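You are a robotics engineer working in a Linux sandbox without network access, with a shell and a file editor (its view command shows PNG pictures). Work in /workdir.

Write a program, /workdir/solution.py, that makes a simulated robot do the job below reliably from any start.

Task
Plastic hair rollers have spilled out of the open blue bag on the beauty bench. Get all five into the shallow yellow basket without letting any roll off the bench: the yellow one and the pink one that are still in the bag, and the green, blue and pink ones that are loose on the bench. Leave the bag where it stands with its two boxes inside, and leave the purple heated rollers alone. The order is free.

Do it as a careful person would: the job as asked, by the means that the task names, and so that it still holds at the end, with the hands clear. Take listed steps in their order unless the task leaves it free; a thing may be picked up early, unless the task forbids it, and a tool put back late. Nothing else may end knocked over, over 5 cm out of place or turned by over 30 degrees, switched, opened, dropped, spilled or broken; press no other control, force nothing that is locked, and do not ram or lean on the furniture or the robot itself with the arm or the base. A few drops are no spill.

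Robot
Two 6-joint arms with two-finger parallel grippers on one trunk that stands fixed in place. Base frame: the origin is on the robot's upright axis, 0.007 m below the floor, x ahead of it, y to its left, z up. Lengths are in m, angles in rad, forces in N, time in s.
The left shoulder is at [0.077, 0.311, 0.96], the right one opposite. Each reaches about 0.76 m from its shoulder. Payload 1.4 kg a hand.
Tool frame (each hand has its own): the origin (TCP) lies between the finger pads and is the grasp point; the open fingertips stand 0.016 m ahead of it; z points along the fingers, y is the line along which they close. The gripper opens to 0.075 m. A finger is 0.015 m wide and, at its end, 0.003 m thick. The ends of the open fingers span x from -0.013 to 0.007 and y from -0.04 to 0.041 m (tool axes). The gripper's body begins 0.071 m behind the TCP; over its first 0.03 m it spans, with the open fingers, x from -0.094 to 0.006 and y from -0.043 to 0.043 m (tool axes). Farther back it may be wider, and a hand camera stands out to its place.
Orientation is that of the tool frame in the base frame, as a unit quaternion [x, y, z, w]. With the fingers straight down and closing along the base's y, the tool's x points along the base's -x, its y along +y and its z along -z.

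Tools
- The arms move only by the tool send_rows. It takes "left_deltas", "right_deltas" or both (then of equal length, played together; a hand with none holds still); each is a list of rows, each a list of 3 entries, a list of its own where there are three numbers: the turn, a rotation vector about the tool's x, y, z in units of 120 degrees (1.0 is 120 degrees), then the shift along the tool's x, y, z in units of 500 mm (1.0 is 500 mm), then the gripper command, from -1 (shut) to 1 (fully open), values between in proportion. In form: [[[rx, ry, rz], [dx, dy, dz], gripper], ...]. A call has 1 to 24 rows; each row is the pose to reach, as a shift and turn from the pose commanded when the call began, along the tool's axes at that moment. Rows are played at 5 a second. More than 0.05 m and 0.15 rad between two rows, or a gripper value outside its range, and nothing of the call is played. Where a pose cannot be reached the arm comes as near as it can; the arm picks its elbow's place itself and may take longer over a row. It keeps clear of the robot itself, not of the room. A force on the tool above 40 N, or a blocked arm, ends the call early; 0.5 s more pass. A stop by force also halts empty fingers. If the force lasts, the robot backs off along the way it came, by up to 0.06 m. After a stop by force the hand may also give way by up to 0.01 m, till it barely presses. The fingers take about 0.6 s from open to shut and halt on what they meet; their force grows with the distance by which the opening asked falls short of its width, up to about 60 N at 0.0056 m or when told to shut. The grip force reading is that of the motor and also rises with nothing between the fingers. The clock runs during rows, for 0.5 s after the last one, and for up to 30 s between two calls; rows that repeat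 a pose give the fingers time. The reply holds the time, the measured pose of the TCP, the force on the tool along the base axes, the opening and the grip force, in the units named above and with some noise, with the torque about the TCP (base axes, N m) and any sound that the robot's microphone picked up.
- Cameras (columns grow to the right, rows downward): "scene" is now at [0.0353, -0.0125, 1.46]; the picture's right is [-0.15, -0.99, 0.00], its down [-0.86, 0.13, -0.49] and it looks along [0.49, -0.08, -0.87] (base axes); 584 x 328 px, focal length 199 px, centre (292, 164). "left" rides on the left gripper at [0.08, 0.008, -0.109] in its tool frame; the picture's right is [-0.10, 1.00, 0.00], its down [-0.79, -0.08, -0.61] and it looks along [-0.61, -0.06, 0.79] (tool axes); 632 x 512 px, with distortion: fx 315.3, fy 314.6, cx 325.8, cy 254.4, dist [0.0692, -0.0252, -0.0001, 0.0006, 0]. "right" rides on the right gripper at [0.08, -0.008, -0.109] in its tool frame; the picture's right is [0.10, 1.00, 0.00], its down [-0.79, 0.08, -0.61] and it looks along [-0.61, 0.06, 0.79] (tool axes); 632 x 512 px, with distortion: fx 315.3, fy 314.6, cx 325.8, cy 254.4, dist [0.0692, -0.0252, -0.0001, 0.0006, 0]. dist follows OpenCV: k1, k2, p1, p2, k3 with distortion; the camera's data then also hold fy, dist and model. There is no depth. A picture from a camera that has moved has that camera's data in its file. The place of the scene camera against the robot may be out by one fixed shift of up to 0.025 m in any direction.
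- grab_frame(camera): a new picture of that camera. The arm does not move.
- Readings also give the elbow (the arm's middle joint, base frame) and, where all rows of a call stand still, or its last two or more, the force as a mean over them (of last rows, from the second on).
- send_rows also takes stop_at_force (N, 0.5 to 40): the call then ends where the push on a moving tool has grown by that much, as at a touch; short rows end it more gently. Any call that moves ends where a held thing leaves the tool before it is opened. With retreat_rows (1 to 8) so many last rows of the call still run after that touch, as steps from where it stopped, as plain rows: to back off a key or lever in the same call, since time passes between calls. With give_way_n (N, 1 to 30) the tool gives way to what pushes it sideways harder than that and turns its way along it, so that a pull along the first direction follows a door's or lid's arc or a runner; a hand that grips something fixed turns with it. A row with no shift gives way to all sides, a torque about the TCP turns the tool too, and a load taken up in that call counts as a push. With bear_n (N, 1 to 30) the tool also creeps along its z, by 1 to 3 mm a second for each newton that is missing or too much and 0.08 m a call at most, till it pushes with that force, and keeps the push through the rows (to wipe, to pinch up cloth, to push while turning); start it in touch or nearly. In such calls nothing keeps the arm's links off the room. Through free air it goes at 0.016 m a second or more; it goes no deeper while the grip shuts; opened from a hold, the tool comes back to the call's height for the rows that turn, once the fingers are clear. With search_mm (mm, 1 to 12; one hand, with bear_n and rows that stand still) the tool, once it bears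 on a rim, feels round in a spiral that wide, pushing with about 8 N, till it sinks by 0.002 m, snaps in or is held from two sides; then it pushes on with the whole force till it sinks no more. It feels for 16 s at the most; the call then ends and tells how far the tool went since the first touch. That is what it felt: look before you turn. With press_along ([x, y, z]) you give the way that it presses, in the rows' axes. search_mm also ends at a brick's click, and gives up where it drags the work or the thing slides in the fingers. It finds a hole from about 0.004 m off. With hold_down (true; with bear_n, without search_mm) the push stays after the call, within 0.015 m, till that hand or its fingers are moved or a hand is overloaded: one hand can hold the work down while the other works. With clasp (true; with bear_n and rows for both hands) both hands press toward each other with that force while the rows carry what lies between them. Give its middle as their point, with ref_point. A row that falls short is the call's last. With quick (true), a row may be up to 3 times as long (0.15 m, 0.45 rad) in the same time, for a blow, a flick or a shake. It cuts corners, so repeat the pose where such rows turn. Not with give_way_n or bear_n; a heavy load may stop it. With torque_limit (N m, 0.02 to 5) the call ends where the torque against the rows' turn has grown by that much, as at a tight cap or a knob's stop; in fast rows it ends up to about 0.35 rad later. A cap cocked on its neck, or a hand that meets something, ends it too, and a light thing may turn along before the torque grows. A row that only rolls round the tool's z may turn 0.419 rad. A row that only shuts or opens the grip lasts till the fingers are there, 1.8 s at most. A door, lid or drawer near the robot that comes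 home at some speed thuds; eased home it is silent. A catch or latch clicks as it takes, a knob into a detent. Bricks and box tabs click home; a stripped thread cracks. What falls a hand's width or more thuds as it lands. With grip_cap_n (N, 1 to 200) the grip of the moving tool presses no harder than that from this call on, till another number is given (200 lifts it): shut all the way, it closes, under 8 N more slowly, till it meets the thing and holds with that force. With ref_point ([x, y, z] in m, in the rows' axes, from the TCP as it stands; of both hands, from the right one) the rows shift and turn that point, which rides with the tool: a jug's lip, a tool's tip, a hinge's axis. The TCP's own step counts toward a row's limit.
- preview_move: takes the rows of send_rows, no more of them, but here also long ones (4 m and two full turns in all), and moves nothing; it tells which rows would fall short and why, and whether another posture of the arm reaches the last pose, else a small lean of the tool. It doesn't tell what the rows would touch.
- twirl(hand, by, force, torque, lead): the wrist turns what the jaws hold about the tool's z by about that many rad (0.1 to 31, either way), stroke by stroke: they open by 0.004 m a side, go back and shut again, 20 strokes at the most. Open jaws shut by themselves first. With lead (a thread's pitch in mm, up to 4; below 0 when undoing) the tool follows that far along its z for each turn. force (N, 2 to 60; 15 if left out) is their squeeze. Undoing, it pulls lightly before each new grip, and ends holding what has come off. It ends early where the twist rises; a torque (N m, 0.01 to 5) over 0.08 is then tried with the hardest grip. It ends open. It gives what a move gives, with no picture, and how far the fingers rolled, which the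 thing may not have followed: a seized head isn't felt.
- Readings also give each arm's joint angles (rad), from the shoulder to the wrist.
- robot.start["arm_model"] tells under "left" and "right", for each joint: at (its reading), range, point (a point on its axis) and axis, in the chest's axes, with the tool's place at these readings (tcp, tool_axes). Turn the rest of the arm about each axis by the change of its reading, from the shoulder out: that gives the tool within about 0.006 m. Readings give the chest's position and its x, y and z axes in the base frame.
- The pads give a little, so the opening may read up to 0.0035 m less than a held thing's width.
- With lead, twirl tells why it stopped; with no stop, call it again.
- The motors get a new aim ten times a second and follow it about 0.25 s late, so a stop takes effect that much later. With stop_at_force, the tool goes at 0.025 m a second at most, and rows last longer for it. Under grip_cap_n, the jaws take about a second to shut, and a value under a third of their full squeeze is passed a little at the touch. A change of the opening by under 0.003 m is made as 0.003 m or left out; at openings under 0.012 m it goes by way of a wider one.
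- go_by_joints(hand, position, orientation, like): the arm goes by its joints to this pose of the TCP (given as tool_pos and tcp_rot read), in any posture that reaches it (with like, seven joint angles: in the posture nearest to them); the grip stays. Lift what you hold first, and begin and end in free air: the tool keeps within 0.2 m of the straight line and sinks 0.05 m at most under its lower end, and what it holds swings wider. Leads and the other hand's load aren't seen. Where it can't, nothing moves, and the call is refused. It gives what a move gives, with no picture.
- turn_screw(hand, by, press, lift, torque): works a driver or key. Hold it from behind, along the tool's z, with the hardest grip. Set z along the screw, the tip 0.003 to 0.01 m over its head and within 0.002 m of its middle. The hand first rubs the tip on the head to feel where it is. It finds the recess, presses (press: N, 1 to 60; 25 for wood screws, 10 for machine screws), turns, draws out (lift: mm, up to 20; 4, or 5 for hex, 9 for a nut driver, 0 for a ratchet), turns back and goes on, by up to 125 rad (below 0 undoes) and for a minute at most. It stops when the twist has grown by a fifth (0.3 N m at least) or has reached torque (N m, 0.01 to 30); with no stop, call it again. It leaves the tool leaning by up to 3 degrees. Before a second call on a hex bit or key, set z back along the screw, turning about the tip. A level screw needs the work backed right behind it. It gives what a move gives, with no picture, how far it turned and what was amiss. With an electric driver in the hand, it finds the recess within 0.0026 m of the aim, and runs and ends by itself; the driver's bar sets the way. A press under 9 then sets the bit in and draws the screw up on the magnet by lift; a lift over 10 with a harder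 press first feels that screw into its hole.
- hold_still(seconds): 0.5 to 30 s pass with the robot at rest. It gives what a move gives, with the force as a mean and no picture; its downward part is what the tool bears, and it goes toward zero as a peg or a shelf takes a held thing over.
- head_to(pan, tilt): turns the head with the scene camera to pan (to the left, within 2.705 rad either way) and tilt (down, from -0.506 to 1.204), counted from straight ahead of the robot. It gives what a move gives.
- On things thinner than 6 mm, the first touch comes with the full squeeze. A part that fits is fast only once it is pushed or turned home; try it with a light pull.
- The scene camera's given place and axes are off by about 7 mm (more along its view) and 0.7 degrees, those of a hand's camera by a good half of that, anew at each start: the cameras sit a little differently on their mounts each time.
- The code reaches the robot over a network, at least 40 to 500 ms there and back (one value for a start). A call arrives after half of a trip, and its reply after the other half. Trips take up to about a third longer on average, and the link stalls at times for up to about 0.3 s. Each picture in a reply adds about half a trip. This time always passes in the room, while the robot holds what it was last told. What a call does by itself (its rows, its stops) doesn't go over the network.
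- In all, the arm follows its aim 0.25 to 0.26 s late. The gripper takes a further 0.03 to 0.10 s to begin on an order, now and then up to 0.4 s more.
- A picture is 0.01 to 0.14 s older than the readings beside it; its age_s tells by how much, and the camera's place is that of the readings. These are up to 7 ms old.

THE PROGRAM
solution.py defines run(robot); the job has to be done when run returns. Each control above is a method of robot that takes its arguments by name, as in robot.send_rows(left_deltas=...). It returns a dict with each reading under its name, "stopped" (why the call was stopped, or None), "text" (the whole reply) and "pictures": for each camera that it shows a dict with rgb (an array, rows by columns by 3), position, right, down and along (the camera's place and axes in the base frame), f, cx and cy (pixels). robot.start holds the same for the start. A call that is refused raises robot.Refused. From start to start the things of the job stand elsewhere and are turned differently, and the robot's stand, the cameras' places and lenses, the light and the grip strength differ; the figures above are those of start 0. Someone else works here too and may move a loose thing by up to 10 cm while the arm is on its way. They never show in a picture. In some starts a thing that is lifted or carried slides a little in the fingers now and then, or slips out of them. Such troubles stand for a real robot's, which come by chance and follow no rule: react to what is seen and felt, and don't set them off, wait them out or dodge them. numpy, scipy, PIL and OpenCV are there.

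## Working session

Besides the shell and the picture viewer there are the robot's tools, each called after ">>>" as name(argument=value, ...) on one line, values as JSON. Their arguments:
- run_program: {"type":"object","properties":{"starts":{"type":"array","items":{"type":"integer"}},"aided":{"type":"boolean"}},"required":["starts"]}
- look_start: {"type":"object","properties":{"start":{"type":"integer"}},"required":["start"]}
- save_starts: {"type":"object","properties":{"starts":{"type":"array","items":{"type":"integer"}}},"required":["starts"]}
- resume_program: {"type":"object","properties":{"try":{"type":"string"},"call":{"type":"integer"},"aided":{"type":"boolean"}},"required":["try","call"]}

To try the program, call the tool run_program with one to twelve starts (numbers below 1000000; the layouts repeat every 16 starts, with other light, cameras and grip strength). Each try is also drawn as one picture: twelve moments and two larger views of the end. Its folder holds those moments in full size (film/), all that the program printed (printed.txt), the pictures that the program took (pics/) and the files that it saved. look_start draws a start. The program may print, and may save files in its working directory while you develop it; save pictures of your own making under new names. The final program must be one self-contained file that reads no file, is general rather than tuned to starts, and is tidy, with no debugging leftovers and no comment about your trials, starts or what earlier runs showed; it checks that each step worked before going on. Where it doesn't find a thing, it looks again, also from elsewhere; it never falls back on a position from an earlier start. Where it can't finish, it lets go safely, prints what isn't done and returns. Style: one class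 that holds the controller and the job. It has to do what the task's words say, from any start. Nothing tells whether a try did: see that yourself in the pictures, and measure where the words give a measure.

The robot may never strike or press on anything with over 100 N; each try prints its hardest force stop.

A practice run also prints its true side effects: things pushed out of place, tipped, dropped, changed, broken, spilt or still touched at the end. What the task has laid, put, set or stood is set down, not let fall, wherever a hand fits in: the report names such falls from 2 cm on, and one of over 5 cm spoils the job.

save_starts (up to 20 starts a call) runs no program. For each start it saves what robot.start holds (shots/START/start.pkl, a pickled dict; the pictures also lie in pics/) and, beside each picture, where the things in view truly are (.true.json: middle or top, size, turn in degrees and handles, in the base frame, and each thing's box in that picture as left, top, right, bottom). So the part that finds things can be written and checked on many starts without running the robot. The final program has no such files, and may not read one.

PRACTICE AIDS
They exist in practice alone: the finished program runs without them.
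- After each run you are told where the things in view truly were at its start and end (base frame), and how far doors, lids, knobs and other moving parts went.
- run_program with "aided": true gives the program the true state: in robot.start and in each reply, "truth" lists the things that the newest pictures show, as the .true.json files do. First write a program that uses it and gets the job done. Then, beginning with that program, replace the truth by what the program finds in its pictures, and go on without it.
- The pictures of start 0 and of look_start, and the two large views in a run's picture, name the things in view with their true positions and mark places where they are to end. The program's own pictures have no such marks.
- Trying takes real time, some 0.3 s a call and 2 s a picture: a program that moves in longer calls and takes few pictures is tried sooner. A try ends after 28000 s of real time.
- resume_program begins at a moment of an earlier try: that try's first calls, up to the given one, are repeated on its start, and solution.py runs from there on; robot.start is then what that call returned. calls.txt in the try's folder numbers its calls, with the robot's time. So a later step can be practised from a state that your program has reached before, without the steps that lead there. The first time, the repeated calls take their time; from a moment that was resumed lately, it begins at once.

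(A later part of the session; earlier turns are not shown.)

```bash
cd /workdir; sed -n 640,955p core.py
```

```text
        turned = length(np.subtract(self.reading["head pan, tilt"], (pan, tilt)))
        if turned > 0.02:
            self.reading = self.robot.head_to(pan=pan, tilt=tilt)
            self.cov[self.head, self.head] += (0.015 * turned) ** 2
        view = self.take_view()
        for vessel in (self.basket, self.bag):
            if not self.confirm(view, vessel):
                self.seek_vessel(view, vessel, 0.7 if vessel.seen else 0.55)
            if not vessel.seen:
                return False
        for roller in [r for r in self.rollers if not self.confirm(view, r)]:
            if self.in_basket(roller):
                continue
            roller.seen = False
            if not roller.proven:
                self.forget(roller)
                near = self.bag.centre if roller.last is None and roller.origin == "bag" else roller.last
                if not self.seek_roller(view, roller, near, 0.16) and anywhere:
                    self.seek_roller(view, roller, evidence=0.6)
        self.map_clutter(view)
        return True

    def look(self, arm, target, spot=None):
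        """Updates all that a hand's camera shows; target.seen then tells whether it was at its place or the spot."""
        view = self.take_view(arm)
        if arm.held:
            self.check_hold(view)
        target.seen = False
        wanted = None if target.size or self.in_basket(target) else target
        things = [target] + self.known([self.basket, self.bag] + self.rollers, but=target)
        missed = [thing for thing in things if not self.confirm(view, thing, thing is wanted)]
        for thing in missed:
            if self.confirm(view, thing, thing is wanted):
                continue
            if thing.size:
                if thing is target or self.share_in_view(view, thing) > 0.9:
                    self.seek_vessel(view, thing, 0.6 if thing is target else GOOD_MATCH)
            elif thing.centre is not None and (thing is target or length(thing.centre - view.eye) < CLOSE_BY):
                evidence = 0.4 if thing is target else 0.5 if self.in_basket(thing) else 0.7
                self.seek_roller(view, thing, thing.centre, evidence=evidence)
        if wanted and not wanted.seen and spot is not None and not self.seek_roller(view, wanted, spot, 0.16, 0.4):
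            self.seek_roller(view, wanted, spot, 0.35, 0.8)
        return view

    def check_hold(self, view):
        """Measures how the roller sits in the fingers, and masks it out of the view."""
        held, frame = view.arm.held, np.kron(np.eye(2), view.tool)
        unmoved, slid = (self.fit(view, held.roller, view.tcp + view.tool @ held.centre, view.tool @ held.axes,
                                  frame @ np.diag(sigmas) ** 2 @ frame.T)
                         for sigmas in ([0.002] * 3 + [0.04] * 3, [0.01, 0.0015, 0.01, 0.04, 0.35, 0.04]))
        fit = slid if slid.quality > unmoved.quality + 0.2 else unmoved
        if fit.quality > 0.6:
            held.centre, held.axes = (fit.centre - view.tcp) @ view.tool, view.tool.T @ fit.axes
        points = (1.15 * held.roller.shape @ held.axes.T + held.centre) @ view.tool.T + view.tcp
        fill_hull(view.covered, project(view, points))

    # Clearance

    @staticmethod
    def finger_sections(opening, depths, count):
        """Points on both fingers in the tool frame: finger by depth by point by 3."""
        least, thick = (np.interp(-depths, -FINGER[:, 0], FINGER[:, k])[:, None] for k in (1, 2))
        share, face = grid(np.linspace(0, 1, count), [0, 1]).T
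        x, y = 0.006 + (least - 0.006) * share, opening / 2 + thick * face
        return np.array([np.stack(np.broadcast_arrays(x, side * y, depths[:, None]), -1) for side in (-1, 1)])

    def hand_balls(self, arm, opening):
        """The hand as balls in the tool frame: x, y, z, radius."""
        depths = np.array([0.016, 0.008, 0.0, -0.01, -0.02, -0.032, -0.046, -0.06, -0.085])
        fingers = self.finger_sections(opening, depths, 3).reshape(-1, 3)
        body = grid([-0.08, -0.044, -0.008], [-0.028, 0, 0.028], [-0.08], [0.016])
        wrist = grid([-0.044], [0], [-0.12, -0.16, -0.2], [0.032])
        stick = grid([0.0, 0.02, 0.04, 0.06], [arm.lens[1]], [-0.116], [0.008])
        camera = np.r_[arm.lens - 0.011 * arm.lens_axes[2], 0.019]
        return np.vstack([np.pad(fingers, ((0, 0), (0, 1))), body, wrist, stick, camera])

    def distance(self, points, but=None):
        """Distance from points to the basket's wall, the bag and the rollers, up to 0.06 m."""
        flat = points.reshape(-1, 3)
        gap = wall_distance(self.basket, flat, 0.006).clip(None, 0.06)
        near = np.nonzero(length(flat - self.bag.centre - 0.07 * UP) < 0.22)[0]
        local = (flat[near] - self.bag.centre) @ self.bag.axes
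        parts = [gap[near], wall_distance(self.bag, flat[near], 0.016)]
        parts += [arch.query(local, distance_upper_bound=0.075)[0] - thickness for arch, thickness in self.handles]
        for middle, yaw, halves, top in BOXES:
            beyond = np.abs((local - middle) @ turn(yaw * UP))[:, :2] - halves
            parts.append(corner_distance(corner_distance(*beyond.T), local[:, 2] - top))
        gap[near] = np.min(parts, 0)
        for roller in self.known(self.rollers, but=but):
            near = np.nonzero(length(flat - roller.centre) < 0.09)[0]
            local = (flat[near] - roller.centre) @ roller.axes
            to_roller = corner_distance(length(local[:, :2]) - RADIUS, np.abs(local[:, 2]) - HALF)
            gap[near] = np.minimum(gap[near], to_roller)
        return gap.reshape(points.shape[:-1])

    def clearance(self, arm, places, axes, opening, but=None, held=None):
        """Least room round the hand, and what it holds, in each pose."""
        balls = self.hand_balls(arm, opening)
        points = places[:, None] + balls[:, :3] @ axes.transpose(0, 2, 1)
        gap = np.minimum(self.distance(points, but), points[..., 2] + 0.01 * (balls[:, 2] > 0)) - balls[:, 3]
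        loose = self.clutter.query(points, distance_upper_bound=0.06)[0] - balls[:, 3]
        room = np.minimum(gap.min(1), 0.006 + 0.6 * loose.min(1).clip(0))  # the clutter is only roughly known
        if held:
            skin = np.vstack([ring(RADIUS, RADIUS, RADIUS, z, 8) for z in (-HALF, 0, HALF)]) @ held.axes.T + held.centre
            room = np.minimum(room, self.distance(places[:, None] + skin @ axes.transpose(0, 2, 1), but).min(1))
        return room

    # Planning

    @staticmethod
    def stand_off(axes, height=STAND_OFF):
        """The shift from a grasp back to where the hand looks at it."""
        back = 0.35 * UP - axes[..., 2]
        return back * height / back[..., 2:]

    @staticmethod
    def bearing(arm, places):
        return np.arctan2(places[..., 1] - arm.base[1], places[..., 0] - arm.base[0])

    @staticmethod
    def tightness(room):
        return (np.maximum(0.016 - room, 0) / 0.004) ** 2

    @staticmethod
    def standing_grasps(axis, bearing):
        heading, tilt, opening, deep, high = grid(bearing + np.arange(-72, 73, 12) * DEG, np.arange(10, 67, 4) * DEG,
                                                  [0.064, 0.054], [0.002, -0.004], [0, 0.006]).T
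        ahead = np.c_[np.cos(heading), np.sin(heading), 0 * heading]
        return Record(heading=heading, tilt=tilt, axes=attitude(heading, tilt), opening=opening,
                      offset=np.outer(GRIP_HEIGHT + high, axis) + deep[:, None] * ahead, span=0 * tilt + 2 * RADIUS,
                      cost=((tilt - 34 * DEG) / 0.35) ** 2 + 150 * (0.064 - opening) - 250 * deep + 400 * high)

    @staticmethod
    def lying_grasps(axis):
        tilts = np.arange(-18, 63, 8) * DEG
        quarter, tilt, skew, roll, along, opening, span = np.r_[
            grid([0, 2], tilts, np.arange(-30, 31, 15) * DEG, [-0.26, 0, 0.26], np.linspace(-0.02, 0.02, 5),
                 [0.06, 0.048], [2 * RADIUS]),
            grid([1, 3], tilts, [0], [0], [0], [FULL_OPEN], [2 * HALF])].T
        heading = np.arctan2(axis[1], axis[0]) + quarter * np.pi / 2 + skew
        play = opening - span - 0.02 * np.abs(skew)
        return Record(heading=heading, tilt=tilt, axes=turn(np.outer(roll, axis)) @ attitude(heading, tilt),
                      opening=opening, offset=np.outer(along, axis) + 0.006 * UP, span=span,
                      cost=((tilt - 18 * DEG) / 0.35) ** 2 + (skew / 0.2) ** 2 + (roll / 0.15) ** 2
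                      + 100 * np.abs(along) + ((0.028 - play) / 0.008) ** 2 + 3 * (quarter % 2))

    def plan_grasps(self, arm, roller):
        """The best grasp of this arm for each tilt; where there is no other, one that brushes past something."""
        axis = roller.axes[:, 2] * np.copysign(1, roller.axes[2, 2])
        bearing, standing = self.bearing(arm, roller.centre), axis[2] > 0.9
        options = self.standing_grasps(axis, bearing) if standing else self.lying_grasps(axis)
        places, axes, back = roller.centre + options.offset, options.axes, self.stand_off(options.axes)
        able = np.all([self.reaches(arm, places + shift, axes) for shift in (0, back, 0.02 * UP)], 0)
        room = np.where(able, 1.0, -1.0)
        for opening, share in product(np.unique(options.opening), (0, 0.3, 0.65, 1)):
            k = (room > -BRUSH) & (options.opening == opening)
            if k.any():
                on_the_way = places[k] + share * back[k]
                room[k] = np.minimum(room[k], self.clearance(arm, on_the_way, axes[k], opening, roller))
        cost = options.cost + 4 * (1 - np.cos(options.heading - bearing)) + self.tightness(room) + 20 * (room < 0.001)
        for failed in roller.failed_axes:
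            cost += 10 * (length(turn_of(axes @ failed.T)) < 0.2)
        best = {}
        for k in np.argsort(cost):
            if room[k] > -BRUSH and options.tilt[k] not in best:
                best[options.tilt[k]] = Record(
                    arm=arm, roller=roller, offset=options.offset[k], axes=axes[k], tilt=options.tilt[k],
                    opening=options.opening[k], span=options.span[k], lift=0.025 * UP if standing else back[k],
                    cost=cost[k], room=room[k])
        return list(best.values())

    def room_to_set_down(self, arm, held, places, axes):
        return np.min([self.clearance(arm, places + rise * UP, axes, held.span + 0.016, held.roller, held)
                       for rise in (0, 0.03)], 0)

    @staticmethod
    def resting_place(held, foot, axes):
        """Where the hand, with these axes, has to be for the held roller to rest on the given point."""
        upright = np.abs(axes[..., 2, :] @ held.axes[:, 2]).clip(0, 1)[..., None]
        return foot + UP * (HALF * upright + RADIUS * np.sqrt(1 - upright ** 2)) - axes @ held.centre

    def spot_options(self, arm, held, tilt):
        """The poses of the hand, at this tilt, that set the held roller down on a spot of the basket."""
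        local = grid(SPOT_XS, SPOT_YS, [BASKET_FLOOR])
        feet = self.basket.centre + local @ self.basket.axes.T
        spot, swivel = grid(np.arange(len(feet)), np.arange(-45, 46, 15)).T
        axes = attitude(self.bearing(arm, feet[spot]) + swivel * DEG, tilt)
        places = self.resting_place(held, feet[spot], axes)
        able = self.reaches(arm, places, axes) & self.reaches(arm, places + HOVER * UP, axes)
        if not able.any():
            return None
        spot, swivel, places, axes = spot[able], swivel[able], places[able], axes[able]
        room = self.room_to_set_down(arm, held, places, axes)
        blocked = sum(length(local[spot] - other) < 0.04 for other in self.blocked_spots)
        return Record(feet=feet, spot=spot, local=local[spot], places=places, axes=axes, room=room,
                      cost=self.tightness(room) + 3 * (1 - np.cos(swivel * DEG)) + 15 * blocked)

    def likely_hold(self, roller):
        """The arm, hold and tilt with which a waiting roller will probably be carried."""
        arm = min(self.arms, key=lambda a: length(a.base - roller.centre))
        tilts = np.arange(34, 63, 4) * DEG
        axes = attitude(self.bearing(arm, roller.centre), tilts)
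        k = np.argmax(self.reaches(arm, np.tile(roller.centre, (len(tilts), 1)), axes))
        return arm, Record(roller=roller, centre=-GRIP_HEIGHT * axes[k, 2], axes=axes[k].T, span=2 * RADIUS), tilts[k]

    def burdens(self):
        """For each spot of the basket: how cramped a roller on it leaves those that are still to come."""
        total, load = np.zeros(1), np.zeros((1, len(SPOT_XS) * len(SPOT_YS)))
        for roller in reversed(self.waiting()):
            arm, held, tilt = self.likely_hold(roller)
            options = self.spot_options(arm, held, tilt)
            if options is None:
                continue
            balls = np.r_[self.hand_balls(arm, held.span + 0.016), [[*held.centre, RADIUS]]]
            above = options.places[0, 2] + balls[:, :3] @ options.axes[0, 2] - 2 * HALF - BASKET_FLOOR
            low = above - balls[:, 3] < 0.02
            points = options.places[:, None, :2] + balls[low, :3] @ options.axes[:, :2].transpose(0, 2, 1)
            level = length(points[:, None] - options.feet[:, None, :2]) - RADIUS
            beside = self.tightness(np.min(corner_distance(level, above[low]) - balls[low, 3], -1))
            cost = total[:, None] + options.cost + load[:, options.spot]
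            blocked = 1 - np.exp(-load / 4) @ np.exp(-beside / 4).T / load.shape[1]
            plan, pose = np.unravel_index(np.argsort(cost + 6 * blocked, axis=None)[:3000], cost.shape)
            total, load = cost[plan, pose], load[plan] + beside[pose]
        return np.min(total[:, None] + load, 0)

    def choose_spot(self, arm):
        """A spot for the held roller, which should stand or lie there as flat as there is room for."""
        burdens = self.burdens()
        burdens = np.minimum(burdens - burdens.min(), 12)
        tilts = np.arange(-10, 69, 2) * DEG
        lean = np.arccos(np.abs(attitude(0, tilts)[:, 2] @ arm.held.axes[:, 2]).clip(0, 1))
        wobble = np.minimum(np.minimum(lean, np.pi / 2 - lean) / (4 * DEG), 4) ** 2
        best, least, tried = None, np.inf, []
        for k in np.argsort(wobble):
            if wobble[k] + 1 < least and all(abs(k - j) > 2 for j in tried):
                tried.append(k)
                options = self.spot_options(arm, arm.held, tilts[k])
                if options is None:
                    continue
                cost = np.where(options.room > 0, wobble[k] + options.cost + burdens[options.spot], np.inf)
                if cost.min() < least:
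                    least, j = cost.min(), cost.argmin()
                    best = Record(local=options.local[j], axes=options.axes[j], room=options.room[j])
        return best

    def choose_grasp(self, roller):
        """The best grasp, of either arm, from which the roller can also be set down in the basket."""
        grasps = [grasp for arm in self.arms for grasp in self.plan_grasps(arm, roller)]
        for grasp in grasps:
            grasp.cost += 30 * length(roller.centre[:2] - grasp.arm.base[:2]) ** 2
        best, least = None, np.inf
        for grasp in sorted(grasps, key=lambda g: g.cost):
            if grasp.cost + 1 < least:
                held = Record(roller=roller, centre=-grasp.offset @ grasp.axes, axes=grasp.axes.T @ roller.axes,
                              span=grasp.span)
                options = self.spot_options(grasp.arm, held, grasp.tilt)
                cost = grasp.cost + (min(options.cost.min(), 20) if options else 20)
                if cost < least:
                    best, least = grasp, cost
        return best

    @staticmethod
    def interpolate(poses, step):
        """Poses along straight lines through the given ones, without the first."""
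        places, axes = [], []
        for (start, start_axes), (end, end_axes) in zip(poses, poses[1:]):
            swing = turn_of(end_axes @ start_axes.T)
            count = int(np.ceil(max(length(end - start) / step, length(swing) / (4 * step)) - 1e-6))
            for share in np.arange(1, count + 1) / max(count, 1):
                places.append(start + share * (end - start))
                axes.append(turn(share * swing) @ start_axes)
        return np.array(places or [poses[-1][0]]), np.array(axes or [poses[-1][1]])

    def plan_way(self, arm, goal):
        """Poses that lead clear of everything to the goal, no higher and no farther round than is needed."""
        ends = [self.pose(arm), goal]
        opening = max(self.width(arm), arm.opening)
        at_ends = self.clearance(arm, *map(np.array, zip(*ends)), opening, held=arm.held)
        lowest = min(place[2] for place, _ in ends)
        detours = product(np.arange(0, 0.25, 0.02), (0, 0.025, 0.05, 0.09, 0.15), (0, 0.2, 0.45))
        best, most = None, -np.inf
        for rise, back, lean in sorted(detours, key=lambda d: d[0] + 1.5 * d[1] + 0.1 * d[2]):
            way = [(place + UP * max(lowest + rise - place[2], 0) - back * unit((place - arm.base) * [1, 1, 0]),
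                    axes @ turn([0, -lean, 0])) for place, axes in ends] + [goal]
            places, axes = self.interpolate(ends[:1] + way, 0.015)
            if self.reaches(arm, places, axes, 0.2).all():
                wanted = np.min([room - 0.002 + 0.2 * length(places - place)
                                 for room, (place, _) in zip(at_ends, ends)], 0)
                spare = np.min(self.clearance(arm, places, axes, opening, held=arm.held) - np.minimum(wanted, 0.02))
                if spare > most:
                    best, most = way, spare
                if spare >= 0:
                    break
        return best if most > -0.012 else None

    # Moving

    def send(self, arm, rows):
        """Plays rows of (turn, shift) in the tool's axes; False where the call was cut short."""
        grip = float(2 * arm.opening / FULL_OPEN - 1)
        rows = [[(spin / (120 * DEG)).tolist(), (shift / 0.5).tolist(), grip] for spin, shift in rows]
        try:
            self.reading = self.robot.send_rows(**{arm.name + "_deltas": rows}, grip_cap_n=GRIP_N)
        except self.robot.Refused:
            return False
        stopped = self.reading["stopped"]
        if stopped and arm.held:
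            self.reading = self.robot.hold_still(seconds=1.0)  # emptied jaws need a moment to shut
        return not stopped

    def follow(self, arm, poses, step=0.025):
        """Moves the tool through these poses, leading each joint by what it trails; False where it was stopped."""
        start = self.pose(arm)
        places, axes = self.interpolate([start] + poses, step)
        angles = self.inverse(arm, np.r_[[start[0]], places], np.r_[[start[1]], axes])[0]
        aims = []
```

```bash
cd /workdir; cat dev/debug.py; cat dev/inb.py; ls runs | tail -15
```

```text
import pickle, time, traceback, contextlib
SEED = 1
class Tap:
    def __init__(s, robot): s.r = robot; s.start = robot.start; s.Refused = robot.Refused; s.log = []; s.truth = []
    modes = None
    def spoil(s, o):
        if not s.modes or not o.get('pictures'): return o
        o = dict(o); o['pictures'] = dict(o['pictures'])
        for c, p in o['pictures'].items():
            m = s.modes[c]; im = p['rgb'].astype(np.float32)
            if m == 'bright': im *= 1.9
            if m == 'dark': im = im * 0.45 + np.random.normal(0, 2, im.shape)
            if m == 'cyan': im *= (0.65, 1.1, 1.5)
            if m == 'red': im *= (1.55, 1, 0.72)
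            if m == 'blur': im = cv2.GaussianBlur(im, (0, 0), 1.2 if c == 'scene' else 2.0)
            if m == 'grain': im += np.random.normal(0, 10, im.shape)
            o['pictures'][c] = dict(p, rgb=im.clip(0, 255).round().astype(np.uint8))
        return o
    def __getattr__(s, name):
        def call(**kw):
            if len(s.log) > 330: raise RuntimeError('too many calls')
            o = s.spoil(getattr(s.r, name)(**kw)); s.log.append((name, kw, o))
            if o.get('truth') and name == 'grab_frame': s.truth = o['truth']
            if o.get('stopped'): print('   STOP', len(s.log), o['stopped'])
            for l in o['text'].split('\n'):
                if 'out of reach' in l or 'sound' in l or 'heard' in l: print('   NOTE', len(s.log), l)
            for k in o:
                if 'sound' in k or 'heard' in k: print('   SOUND', len(s.log), o[k])
            return o
        return call
def mm(v): return None if v is None else np.round(np.array(v) * 1000, 1).tolist()
def trace(job):
    tap = job.robot
    def wrap(name, fmt):
        f = getattr(job, name, None)
        if f is None: return
        def g(*a, **k):
            t = time.process_time(); r = f(*a, **k); m = fmt(r, *a, **k)
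            if m is not None: print(f'[{len(tap.log)} t{job.reading["time_s"]} cpu{time.process_time() - t:.1f}] {name}', m)
            return r
        setattr(job, name, g)
    def err(th):
        nm = {'basket': 'peg basket', 'bag': 'baby bag'}.get(th.name, 'hair roller')
        T = [np.array(t.get('centre', t.get('top'))) for t in tap.truth if t['name'] == nm]
        if not T or th.centre is None: return ''
        e = min((th.centre + job.state[0] * UP - t for t in T), key=length)
        return ' err' + str(mm(e if nm == 'hair roller' else e[:2]))
    def desc(th): return f'{th.name[:22]} {mm(th.centre)}' + (f' az{th.axes[2, 2]:.2f}' if th.centre is not None else '') + err(th)
    got = []
    def ab(r, v, th, fit): got.append(f'{th.colour}:{fit.quality:.2f}' + ('' if r else '!'))
    def flush(): m = ' '.join(got); got.clear(); return m
    def hd(a): return round(float(np.degrees(np.arctan2(-a[0, 1], a[1, 1]))))
    wrap('absorb', ab)
    wrap('look', lambda r, arm, th, *a, **k: f'{arm.name} {th.seen} {desc(th)} | {flush()} bench {job.state[0]:.4f}')
    wrap('look_over_bench', lambda r, *a, **k: f'{r} {flush()} bench {job.state[0]:.4f}' + ''.join('\n      ' + desc(t) for t in [job.basket, job.bag] + job.rollers))
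    wrap('seek_roller', lambda r, v, th, *a, **k: f'{r} {desc(th)}' if r and (v.arm or job.clutter is not None) else None)
    wrap('seek_vessel', lambda r, v, th, q: f'{r} {desc(th)}' if r and (v.arm or job.clutter is not None) else None)
    wrap('check_hold', lambda r, v: f'{r} {mm(v.arm.held.centre)} axis {np.round(v.tool @ v.arm.held.axes[:, 2], 2)}')
    wrap('find_fingertips', lambda r, v: f'{v.arm.name} {mm(v.arm.lens_error)}')
    wrap('choose_grasp', lambda g, ro: f'== {ro.name} ' + ('None' if g is None else f'{g.arm.name} head {hd(g.axes)} tilt {g.tilt / DEG:.0f} open {g.opening:.3f} off {mm(g.offset)} room {mm(g.room)}'))
    wrap('choose_spot', lambda s, arm, *a: 'None' if s is None else f'{mm(s.local)} head {hd(s.axes)} tilt {np.degrees(np.arccos(-s.axes[2, 2])):.0f} room {mm(s.room)}')
    wrap('plan_way', lambda w, *a: 'None' if w is None else None)
    wrap('follow', lambda r, arm, poses, *a, **k: f'{r} {[np.round(p * 1000).astype(int).tolist() for p, _ in poses]} miss {mm(job.pose(arm)[0] - poses[-1][0])} F {job.reading[arm.name + "_contact_force"]} w {job.width(arm)}')
    wrap('set_jaws', lambda r, arm, o: f'{o:.3f} -> {job.width(arm)} {job.reading[arm.name + "_finger_force"]}N')
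    wrap('fetch', lambda r, ro, *a: f'{ro.name} {job.in_basket(ro)}')
    wrap('search', lambda r, ro, *a: f'{ro.name} {r}')
    wrap('let_go', lambda r, *a: f'{r}')
    wrap('put_back', lambda r, *a: f'{r}')
    wrap('look_after_fall', lambda r, *a: f'{r}')
def inject(job, tap):
    # practice only: drop rollers on the way and falsify what is believed
    rng = np.random.default_rng(int(abs(sum(tap.start['left_tool_pos']) * 1e4)) + SEED)
    travel, pick, deliver = job.travel, job.pick, job.deliver
    drops = set(rng.choice(5, 2, replace=False).tolist()); moves = {int(rng.integers(2, 5))}; baskets = {int(rng.integers(0, 5))}
    def which(r): return [x is r for x in job.rollers].index(True)
    def shift(): a = rng.uniform(0, 6.28); return rng.uniform(0.03, 0.1) * np.array([np.cos(a), np.sin(a), 0])
    def travel2(arm, place, axes):
        if arm.held and which(arm.held.roller) in drops:
            way = job.plan_way(arm, (place, axes))
            if way:
                drops.discard(which(arm.held.roller))
                P, A = job.interpolate([job.pose(arm)] + way, 0.02); k = int(rng.uniform(0.0, 0.6) * len(P)) + 1
                job.follow(arm, list(zip(P[:k], A[:k]))); print('FAULT drop', arm.held.roller.name, mm(P[k - 1]))
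                job.set_jaws(arm, arm.held.span + 0.004)
                if rng.random() < 0.5: job.set_jaws(arm, arm.held.span + 0.012)
                job.follow(arm, list(zip(P[k:k + 2], A[k:k + 2])) or [job.pose(arm)]); job.set_jaws(arm, 0)
                return False
        return travel(arm, place, axes)
    def pick2(g):
        if which(g.roller) in moves:
            moves.clear(); s = shift(); s[1] = abs(s[1]); s[0] = -abs(s[0]); print('FAULT move', g.roller.name, mm(s)); g.roller.centre = g.roller.centre + s
        return pick(g)
    def deliver2(arm):
        if arm.held and which(arm.held.roller) in baskets:
            baskets.clear(); s = shift(); print('FAULT basket', mm(s))
            for t in [r for r in job.rollers if job.in_basket(r)] + [job.basket]: t.centre = t.centre + s
        return deliver(arm)
    grip = job.grip; slides = set(range(5)) - drops
    def grip2(arm, roller, span):
        ok = grip(arm, roller, span)
        if ok and which(roller) in slides:
            slides.discard(which(roller)); p, a = job.pose(arm); t = rng.uniform(-8, 20) * DEG if which(roller) > 1 else rng.uniform(-6, 10) * DEG
            s = np.r_[-rng.uniform(0, 0.006) * unit(a[:2, 2]), rng.uniform(0.002, 0.011)]; print('FAULT slide', roller.name, mm(s), round(t / DEG))
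            job.set_jaws(arm, 0.05); job.follow(arm, [(p + s, a @ turn([0, -t, 0]))], 0.012); job.set_jaws(arm, 0)
        return ok
    job.travel, job.pick, job.deliver, job.grip = travel2, pick2, deliver2, grip2
def run(robot):
    tap = Tap(robot)
    with open('trace.txt', 'w') as f, contextlib.redirect_stdout(f):
        try:
            if robot.start.get('truth'):
                ms = ['bright', 'dark', 'cyan', 'blur', 'red', 'grain']
                yaw = [t for t in robot.start['truth'] if t['name'] == 'peg basket'][0]
                yaw = [v for k, v in yaw.items() if k.startswith(('turn', 'yaw'))][0]
                k = int(np.argmin(np.abs(np.array([-178, 16, 2, -93, -173, -9]) - yaw)))
                tap.modes = dict(scene=ms[k], right=ms[(k + 2) % 6], left=ms[(k + 3) % 6]); tap.start = tap.spoil(tap.start); print('STOP-not modes', tap.modes)
            job = RollerJob(tap); trace(job)
            if robot.start.get('truth') and k in (2, 4):
                cs = job.choose_spot; rs = job.room_to_set_down; todo = [1]
                def cs2(arm):
                    sp = cs(arm); job.room_to_set_down = rs
                    if todo and arm.name == 'left':
                        todo.clear(); r = job.rollers[0]; sp.local = np.r_[((r.centre - job.basket.centre) @ job.basket.axes)[:2] + 0.006, BASKET_FLOOR]; print('FAULT block', mm(sp.local))
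                        job.room_to_set_down = lambda *a: np.array([0.02])
                    return sp
                job.choose_spot = cs2
            job.run()
        except Exception:
            print(traceback.format_exc())
        finally:
            pickle.dump((robot.start, tap.log), open('log.pkl', 'wb'))
    L = open('trace.txt').read().splitlines()
    print('\n'.join([l[:120] for l in L if 'STOP' in l][:4] + L[-1:]))
import numpy as np
def chk(name,b,yaw,R):
    c,s=np.cos(np.radians(yaw)),np.sin(np.radians(yaw))
    L=(np.array(R)[:,:2]-b[:2])@np.array([[c,-s],[s,c]])
    m=np.min([0.1035,0.0686]-np.abs(L))-0.016
    print(name,len(R),'least gap to wall mm %.0f'%(m*1000),'centre over basket floor mm',sorted(set(np.round((np.array(R)[:,2]-b[2])*1000).tolist())))
012_start90015
012_start999983
013_start234589
013_start300
013_start90015
023_start606
023_start614
023_start635
023_start644
023_start691
023_start694
023_start706
023_start726
023_start728
023_start90015
```

>>> run_program(starts=[0,1,2,3,4,5], aided=true)

```text
start 0: the program ran to its end; ended at 375 s after 183 calls; force stops 0; side effects: none; picture: runs/024_start0/film.png
truly, at the start (base frame, m): hair roller middle [0.572, 0.121, 0.817], turned 50.0 degrees; peg basket top [0.577, -0.03, 0.79], turned -178.0 degrees; hair roller middle [0.737, 0.103, 0.817], turned 101.0 degrees; hair roller middle [0.63, 0.301, 0.817], turned -119.0 degrees; hair roller middle [0.583, -0.195, 0.885], turned 92.0 degrees; hair roller middle [0.587, -0.388, 0.901], turned 85.0 degrees; used foundation brush middle [0.513, 0.426, 0.799], turned 92.0 degrees; prayer beads box middle [0.575, -0.214, 0.825], turned 93.0 degrees; baby bag middle [0.588, -0.29, 0.888], turned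 92.0 degrees; used foundation brush middle [0.558, 0.428, 0.799], turned 92.0 degrees; peg basket middle [0.577, -0.03, 0.812], turned -178.0 degrees; laundry soap box middle [0.581, -0.338, 0.834], turned 85.0 degrees; practice pad middle [0.502, 0.747, 0.79], turned -88.0 degrees
truly, at the end (base frame, m): hair roller middle [0.505, -0.046, 0.821], turned 46.0 degrees; peg basket top [0.577, -0.03, 0.79], turned -178.0 degrees; hair roller middle [0.629, -0.01, 0.821], turned 69.0 degrees; hair roller middle [0.577, 0.006, 0.821], turned 178.0 degrees; hair roller middle [0.586, -0.195, 0.885], turned 92.0 degrees; hair roller middle [0.593, -0.055, 0.821], turned 105.0 degrees; used foundation brush middle [0.513, 0.426, 0.799], turned 92.0 degrees
truly, parts that move: ultrasonic cleaner start key slides from 0 (shut) to 3 (open) mm: -0 at the start, -0 to -0 on the way, -0 at the end; ultrasonic cleaner lid turns from 0 (shut) to 105 (open) degrees: -0 at the start, -0 to -0 on the way, -0 at the end; beauty bench third drawer slides from 0 (shut) to 311 (open) mm: 0 at the start, 0 to 0 on the way, 0 at the end; wax warmer dial turns from 0 (shut) to 160 (open) degrees: 0 at the start, 0 to 0 on the way, 0 at the end; beauty bench second drawer slides from 0 (shut) to 311 (open) mm: 0 at the start, 0 to 0 on the way, 0 at the end; nail lamp 60 second key slides from 0 (shut) to 3 (open) mm: -0 at the start, -0 to -0 on the way, -0 at the end; nail lamp 30 second key slides from 0 (shut) to 3 (open) mm: -0 at the start, -0 to -0 on the way, -0 at the end; brush washer key slides from 0 (shut) to 3 (open) mm: -0 at the start, -0 to -0 on the way, -0 at the end
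STOP-not modes {'scene': 'bright', 'right': 'cyan', 'left': 'blur'}
Not seen in the basket: pink roller from the bag

start 1: the program ran to its end; ended at 213 s after 110 calls; force stops 0; side effects: none; picture: runs/024_start1/film.png
truly, at the start (base frame, m): hair roller middle [0.41, 0.346, 0.804], turned 78.0 degrees; peg basket top [0.469, 0.14, 0.777], turned 16.0 degrees; hair roller middle [0.539, 0.301, 0.804], turned -84.0 degrees; hair roller middle [0.441, 0.403, 0.804], turned -171.0 degrees; hair roller middle [0.502, -0.047, 0.872], turned 94.0 degrees; hair roller middle [0.51, -0.239, 0.888], turned 87.0 degrees; prayer beads box middle [0.494, -0.065, 0.812], turned 94.0 degrees; baby bag middle [0.509, -0.141, 0.875], turned 94.0 degrees; peg basket middle [0.469, 0.14, 0.799], turned 16.0 degrees; laundry soap box middle [0.503, -0.19, 0.82], turned 87.0 degrees; gel nail on its stand middle [0.643, 0.198, 0.79], turned 94.0 degrees; used foundation brush middle [0.416, 0.573, 0.785], turned 94.0 degrees; gel nail on its stand middle [0.646, 0.143, 0.79], turned 94.0 degrees; dish of henna paste middle [0.654, 0.339, 0.784], turned 94.0 degrees; used foundation brush middle [0.461, 0.576, 0.785], turned 94.0 degrees; beauty bench second drawer middle [0.552, 0.134, 0.664], slid to 0.0 (shut 0.0, open 0.311)
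truly, at the end (base frame, m): hair roller middle [0.495, 0.159, 0.808], turned 42.0 degrees; peg basket top [0.469, 0.14, 0.777], turned 16.0 degrees; hair roller middle [0.532, 0.132, 0.808], turned -149.0 degrees; hair roller middle [0.45, 0.107, 0.808], turned 113.0 degrees; hair roller middle [0.433, 0.168, 0.808], turned 67.0 degrees; hair roller middle [0.397, 0.13, 0.808], turned 101.0 degrees; used foundation brush middle [0.416, 0.573, 0.785], turned 94.0 degrees; used foundation brush middle [0.461, 0.576, 0.785], turned 94.0 degrees
truly, parts that move: beauty bench second drawer slides from 0 (shut) to 311 (open) mm: 0 at the start, 0 to 0 on the way, 0 at the end; ultrasonic cleaner start key slides from 0 (shut) to 3 (open) mm: -0 at the start, -0 to -0 on the way, -0 at the end; nail lamp 60 second key slides from 0 (shut) to 3 (open) mm: -0 at the start, -0 to -0 on the way, -0 at the end; nail lamp 30 second key slides from 0 (shut) to 3 (open) mm: -0 at the start, -0 to -0 on the way, -0 at the end; beauty bench third drawer slides from 0 (shut) to 311 (open) mm: 0 at the start, 0 to 0 on the way, 0 at the end; wax warmer dial turns from 0 (shut) to 160 (open) degrees: 0 at the start, 0 to 0 on the way, 0 at the end; ultrasonic cleaner lid turns from 0 (shut) to 105 (open) degrees: -0 at the start, -0 to -0 on the way, -0 at the end; brush washer key slides from 0 (shut) to 3 (open) mm: -0 at the start, -0 to -0 on the way, -0 at the end
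STOP-not modes {'scene': 'dark', 'right': 'blur', 'left': 'red'}
All five rollers are in the basket.

start 2: the program ran to its end; ended at 119 s after 57 calls; force stops 0; side effects: hair roller is still touched; picture: runs/024_start2/film.png
truly, at the start (base frame, m): hair roller middle [0.442, 0.347, 0.808], turned 46.0 degrees; peg basket top [0.517, 0.073, 0.781], turned 2.0 degrees; hair roller middle [0.535, 0.205, 0.808], turned -90.0 degrees; hair roller middle [0.607, 0.416, 0.808], turned 114.0 degrees; hair roller middle [0.517, -0.07, 0.876], turned 91.0 degrees; hair roller middle [0.515, -0.262, 0.891], turned 83.0 degrees; prayer beads box middle [0.508, -0.088, 0.816], turned 91.0 degrees; baby bag middle [0.519, -0.165, 0.879], turned 90.0 degrees; used foundation brush middle [0.467, 0.554, 0.789], turned 90.0 degrees; laundry soap box middle [0.51, -0.213, 0.824], turned 83.0 degrees; peg basket middle [0.517, 0.073, 0.803], turned 2.0 degrees; used foundation brush middle [0.512, 0.554, 0.789], turned 90.0 degrees
truly, at the end (base frame, m): hair roller middle [0.366, 0.174, 1.034], turned 14.0 degrees; peg basket top [0.517, 0.073, 0.781], turned 2.0 degrees; hair roller middle [0.535, 0.205, 0.808], turned -90.0 degrees; hair roller middle [0.607, 0.416, 0.808], turned 114.0 degrees; hair roller middle [0.492, 0.091, 0.812], turned 133.0 degrees; hair roller middle [0.445, 0.082, 0.812], turned 68.0 degrees; peg basket middle [0.517, 0.073, 0.803], turned 2.0 degrees; prayer beads box middle [0.508, -0.088, 0.816], turned 91.0 degrees; gel nail on its stand middle [0.672, 0.166, 0.794], turned 90.0 degrees; gel nail on its stand middle [0.672, 0.111, 0.794], turned 90.0 degrees; gel nail on its stand middle [0.672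, 0.056, 0.794], turned 90.0 degrees; baby bag middle [0.519, -0.165, 0.879], turned 90.0 degrees; dish of henna paste middle [0.691, 0.306, 0.788], turned 90.0 degrees; beauty bench second drawer middle [0.577, 0.107, 0.668], slid to 0.0 (shut 0.0, open 0.311)
truly, parts that move: beauty bench second drawer slides from 0 (shut) to 311 (open) mm: 0 at the start, 0 to 0 on the way, 0 at the end; ultrasonic cleaner start key slides from 0 (shut) to 3 (open) mm: -0 at the start, -0 to -0 on the way, -0 at the end; nail lamp 60 second key slides from 0 (shut) to 3 (open) mm: -0 at the start, -0 to -0 on the way, -0 at the end; beauty bench third drawer slides from 0 (shut) to 311 (open) mm: 0 at the start, 0 to 0 on the way, 0 at the end; wax warmer dial turns from 0 (shut) to 160 (open) degrees: 0 at the start, 0 to 0 on the way, 0 at the end; ultrasonic cleaner lid turns from 0 (shut) to 105 (open) degrees: -0 at the start, -0 to -0 on the way, -0 at the end; brush washer key slides from 0 (shut) to 3 (open) mm: -0 at the start, -0 to -0 on the way, -0 at the end; nail lamp 30 second key slides from 0 (shut) to 3 (open) mm: -0 at the start, -0 to -0 on the way, -0 at the end
STOP-not modes {'scene': 'cyan', 'right': 'red', 'left': 'grain'}

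start 3: the program ran to its end; ended at 173 s after 93 calls; force stops 0; side effects: none; picture: runs/024_start3/film.png
truly, at the start (base frame, m): hair roller middle [0.381, 0.223, 0.804], turned 129.0 degrees; peg basket top [0.432, 0.05, 0.777], turned -93.0 degrees; hair roller middle [0.472, 0.236, 0.804], turned 94.0 degrees; hair roller middle [0.541, 0.36, 0.804], turned -119.0 degrees; hair roller middle [0.496, -0.128, 0.872], turned 92.0 degrees; hair roller middle [0.497, -0.32, 0.888], turned 84.0 degrees; peg basket middle [0.432, 0.05, 0.799], turned -93.0 degrees; prayer beads box middle [0.487, -0.146, 0.812], turned 92.0 degrees; baby bag middle [0.499, -0.223, 0.875], turned 92.0 degrees; laundry soap box middle [0.492, -0.271, 0.821], turned 84.0 degrees; gel nail on its stand middle [0.646, 0.111, 0.79], turned 92.0 degrees; gel nail on its stand middle [0.647, 0.056, 0.79], turned 92.0 degrees; used foundation brush middle [0.434, 0.495, 0.786], turned 92.0 degrees; dish of henna paste middle [0.662, 0.252, 0.784], turned 92.0 degrees; beauty bench second drawer middle [0.553, 0.051, 0.664], slid to 0.0 (shut 0.0, open 0.311)
truly, at the end (base frame, m): hair roller middle [0.398, 0.108, 0.808], turned 152.0 degrees; peg basket top [0.432, 0.05, 0.777], turned -93.0 degrees; hair roller middle [0.442, -0.012, 0.808], turned 60.0 degrees; hair roller middle [0.39, -0.007, 0.808], turned -132.0 degrees; hair roller middle [0.448, 0.106, 0.808], turned 176.0 degrees; hair roller middle [0.432, 0.052, 0.808], turned 111.0 degrees; used foundation brush middle [0.434, 0.495, 0.786], turned 92.0 degrees; used foundation brush middle [0.479, 0.496, 0.786], turned 92.0 degrees; laundry soap box middle [0.492, -0.271, 0.821],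 turned 83.0 degrees
truly, parts that move: beauty bench second drawer slides from 0 (shut) to 311 (open) mm: 0 at the start, 0 to 0 on the way, 0 at the end; ultrasonic cleaner start key slides from 0 (shut) to 3 (open) mm: -0 at the start, -0 to -0 on the way, -0 at the end; nail lamp 60 second key slides from 0 (shut) to 3 (open) mm: -0 at the start, -0 to -0 on the way, -0 at the end; nail lamp 30 second key slides from 0 (shut) to 3 (open) mm: -0 at the start, -0 to -0 on the way, -0 at the end; beauty bench third drawer slides from 0 (shut) to 311 (open) mm: 0 at the start, 0 to 0 on the way, 0 at the end; wax warmer dial turns from 0 (shut) to 160 (open) degrees: 0 at the start, 0 to 0 on the way, 0 at the end; ultrasonic cleaner lid turns from 0 (shut) to 105 (open) degrees: -0 at the start, -0 to -0 on the way, -0 at the end; beauty bench first drawer slides from 0 (shut) to 311 (open) mm: 0 at the start, 0 to 0 on the way, 0 at the end
STOP-not modes {'scene': 'blur', 'right': 'grain', 'left': 'bright'}
All five rollers are in the basket.

start 4: the program ran to its end; ended at 114 s after 57 calls; force stops 0; side effects: hair roller is still touched; picture: runs/024_start4/film.png
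truly, at the start (base frame, m): hair roller middle [0.416, 0.202, 0.809], turned -17.0 degrees; peg basket top [0.483, 0.09, 0.782], turned -173.0 degrees; hair roller middle [0.564, 0.288, 0.809], turned 94.0 degrees; hair roller middle [0.477, 0.29, 0.809], turned -23.0 degrees; hair roller middle [0.502, -0.074, 0.877], turned 97.0 degrees; hair roller middle [0.521, -0.266, 0.893], turned 90.0 degrees; used foundation brush middle [0.383, 0.54, 0.79], turned 97.0 degrees; used foundation brush middle [0.428, 0.545, 0.79], turned 97.0 degrees; prayer beads box middle [0.495, -0.093, 0.817], turned 97.0 degrees; baby bag middle [0.514, -0.168, 0.88], turned 97.0 degrees; laundry soap box middle [0.511, -0.217, 0.825], turned 90.0 degrees; peg basket middle [0.483, 0.09, 0.804], turned -173.0 degrees; border henna block middle [0.616, 0.463, 0.805], turned 97.0 degrees
truly, at the end (base frame, m): hair roller middle [0.337, 0.189, 1.035], turned 27.0 degrees; peg basket top [0.483, 0.09, 0.782], turned -173.0 degrees; hair roller middle [0.564, 0.288, 0.809], turned 94.0 degrees; hair roller middle [0.477, 0.29, 0.809], turned -23.0 degrees; hair roller middle [0.464, 0.093, 0.813], turned 161.0 degrees; hair roller middle [0.414, 0.069, 0.813], turned 77.0 degrees; peg basket middle [0.483, 0.09, 0.804], turned -173.0 degrees; gel nail on its stand middle [0.629, 0.177, 0.795], turned 97.0 degrees; prayer beads box middle [0.495, -0.093, 0.817], turned 97.0 degrees; gel nail on its stand middle [0.636, 0.123, 0.795], turned 97.0 degrees; dish of henna paste middle [0.633, 0.319, 0.789], turned 97.0 degrees; gel nail on its stand middle [0.642, 0.068, 0.795], turned 97.0 degrees; beauty bench second drawer middle [0.542, 0.109, 0.669], slid to 0.0 (shut 0.0,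 open 0.311); paisley henna block middle [0.623, 0.403, 0.805], turned 97.0 degrees; baby bag middle [0.514, -0.168, 0.88], turned 97.0 degrees; used foundation brush middle [0.383, 0.54, 0.79], turned 97.0 degrees
truly, parts that move: ultrasonic cleaner start key slides from 0 (shut) to 3 (open) mm: -0 at the start, -0 to -0 on the way, -0 at the end; beauty bench second drawer slides from 0 (shut) to 311 (open) mm: 0 at the start, 0 to 0 on the way, 0 at the end; nail lamp 60 second key slides from 0 (shut) to 3 (open) mm: -0 at the start, -0 to -0 on the way, -0 at the end; nail lamp 30 second key slides from 0 (shut) to 3 (open) mm: -0 at the start, -0 to -0 on the way, -0 at the end; beauty bench third drawer slides from 0 (shut) to 311 (open) mm: 0 at the start, 0 to 0 on the way, 0 at the end; wax warmer dial turns from 0 (shut) to 160 (open) degrees: 0 at the start, 0 to 0 on the way, 0 at the end; ultrasonic cleaner lid turns from 0 (shut) to 105 (open) degrees: -0 at the start, -0 to -0 on the way, -0 at the end
STOP-not modes {'scene': 'red', 'right': 'bright', 'left': 'dark'}

start 5: the program ran to its end; ended at 237 s after 100 calls; force stops 0; side effects: none; picture: runs/024_start5/film.png
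truly, at the start (base frame, m): hair roller middle [0.569, 0.181, 0.814], turned -176.0 degrees; peg basket top [0.573, 0.04, 0.787], turned -9.0 degrees; hair roller middle [0.687, 0.235, 0.814], turned -90.0 degrees; hair roller middle [0.573, 0.259, 0.814], turned -58.0 degrees; hair roller middle [0.574, -0.152, 0.882], turned 86.0 degrees; prayer beads box middle [0.564, -0.169, 0.822], turned 86.0 degrees; peg basket middle [0.573, 0.04, 0.809], turned -9.0 degrees; baby bag middle [0.567, -0.246, 0.885], turned 85.0 degrees; used foundation brush middle [0.578, 0.474, 0.795], turned 85.0 degrees; laundry soap box middle [0.555, -0.294, 0.83], turned 78.0 degrees; used foundation brush middle [0.623, 0.47, 0.795], turned 85.0 degrees
truly, at the end (base frame, m): hair roller middle [0.576, 0.061, 0.818], turned -148.0 degrees; hair roller middle [0.631, 0.044, 0.818], turned -122.0 degrees; hair roller middle [0.52, 0.087, 0.818], turned -109.0 degrees; hair roller middle [0.527, 0.043, 0.818], turned 153.0 degrees; hair roller middle [0.509, 0.012, 0.818], turned 96.0 degrees
truly, parts that move: ultrasonic cleaner start key slides from 0 (shut) to 3 (open) mm: -0 at the start, -0 to -0 on the way, -0 at the end; beauty bench second drawer slides from 0 (shut) to 311 (open) mm: 0 at the start, 0 to 0 on the way, 0 at the end; nail lamp 60 second key slides from 0 (shut) to 3 (open) mm: -0 at the start, -0 to -0 on the way, -0 at the end; ultrasonic cleaner lid turns from 0 (shut) to 105 (open) degrees: -0 at the start, -0 to -0 on the way, -0 at the end; nail lamp 30 second key slides from 0 (shut) to 3 (open) mm: -0 at the start, -0 to -0 on the way, -0 at the end; beauty bench third drawer slides from 0 (shut) to 311 (open) mm: 0 at the start, 0 to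 0 on the way, 0 at the end; wax warmer dial turns from 0 (shut) to 160 (open) degrees: 0 at the start, 0 to 0 on the way, 0 at the end; brush washer key slides from 0 (shut) to 3 (open) mm: -0 at the start, -0 to -0 on the way, -0 at the end
STOP-not modes {'scene': 'grain', 'right': 'dark', 'left': 'cyan'}
All five rollers are in the basket.
```

```bash
cd /workdir; tail -25 runs/024_start2/trace.txt | cut -c1-220; echo ------; tail -12 runs/024_start4/trace.txt | cut -c1-220
```

```text
  File "solution.py", line 1231, in work
    self.fetch_all()
    ~~~~~~~~~~~~~~^^
  File "solution.py", line 1214, in fetch_all
    self.fetch(best.roller, best)
    ~~~~~~~~~~^^^^^^^^^^^^^^^^^^^
  File "solution.py", line 1288, in g
    t = time.process_time(); r = f(*a, **k); m = fmt(r, *a, **k)
                                 ~^^^^^^^^^
  File "solution.py", line 1196, in fetch
    if self.deliver(arm) or self.holds(arm) and self.put_back(arm):
       ~~~~~~~~~~~~^^^^^
  File "solution.py", line 1117, in deliver
    spot = self.choose_spot(arm) if self.holds(arm) else None
           ~~~~~~~~~~~~~~~~^^^^^
  File "solution.py", line 1371, in cs2
    sp = cs(arm); job.room_to_set_down = rs
  File "solution.py", line 1288, in g
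    t = time.process_time(); r = f(*a, **k); m = fmt(r, *a, **k)
                                 ~^^^^^^^^^
  File "solution.py", line 882, in choose_spot
    best = Record(local=options.local[j], axes=options.axes[j], room=options.room[j])
                                                                     ~~~~~~~~~~~~^^^
IndexError: index 3 is out of bounds for axis 0 with size 1

------
    spot = self.choose_spot(arm) if self.holds(arm) else None
           ~~~~~~~~~~~~~~~~^^^^^
  File "solution.py", line 1371, in cs2
    sp = cs(arm); job.room_to_set_down = rs
  File "solution.py", line 1288, in g
    t = time.process_time(); r = f(*a, **k); m = fmt(r, *a, **k)
                                 ~^^^^^^^^^
  File "solution.py", line 882, in choose_spot
    best = Record(local=options.local[j], axes=options.axes[j], room=options.room[j])
                                                                     ~~~~~~~~~~~~^^^
IndexError: index 3 is out of bounds for axis 0 with size 1
```

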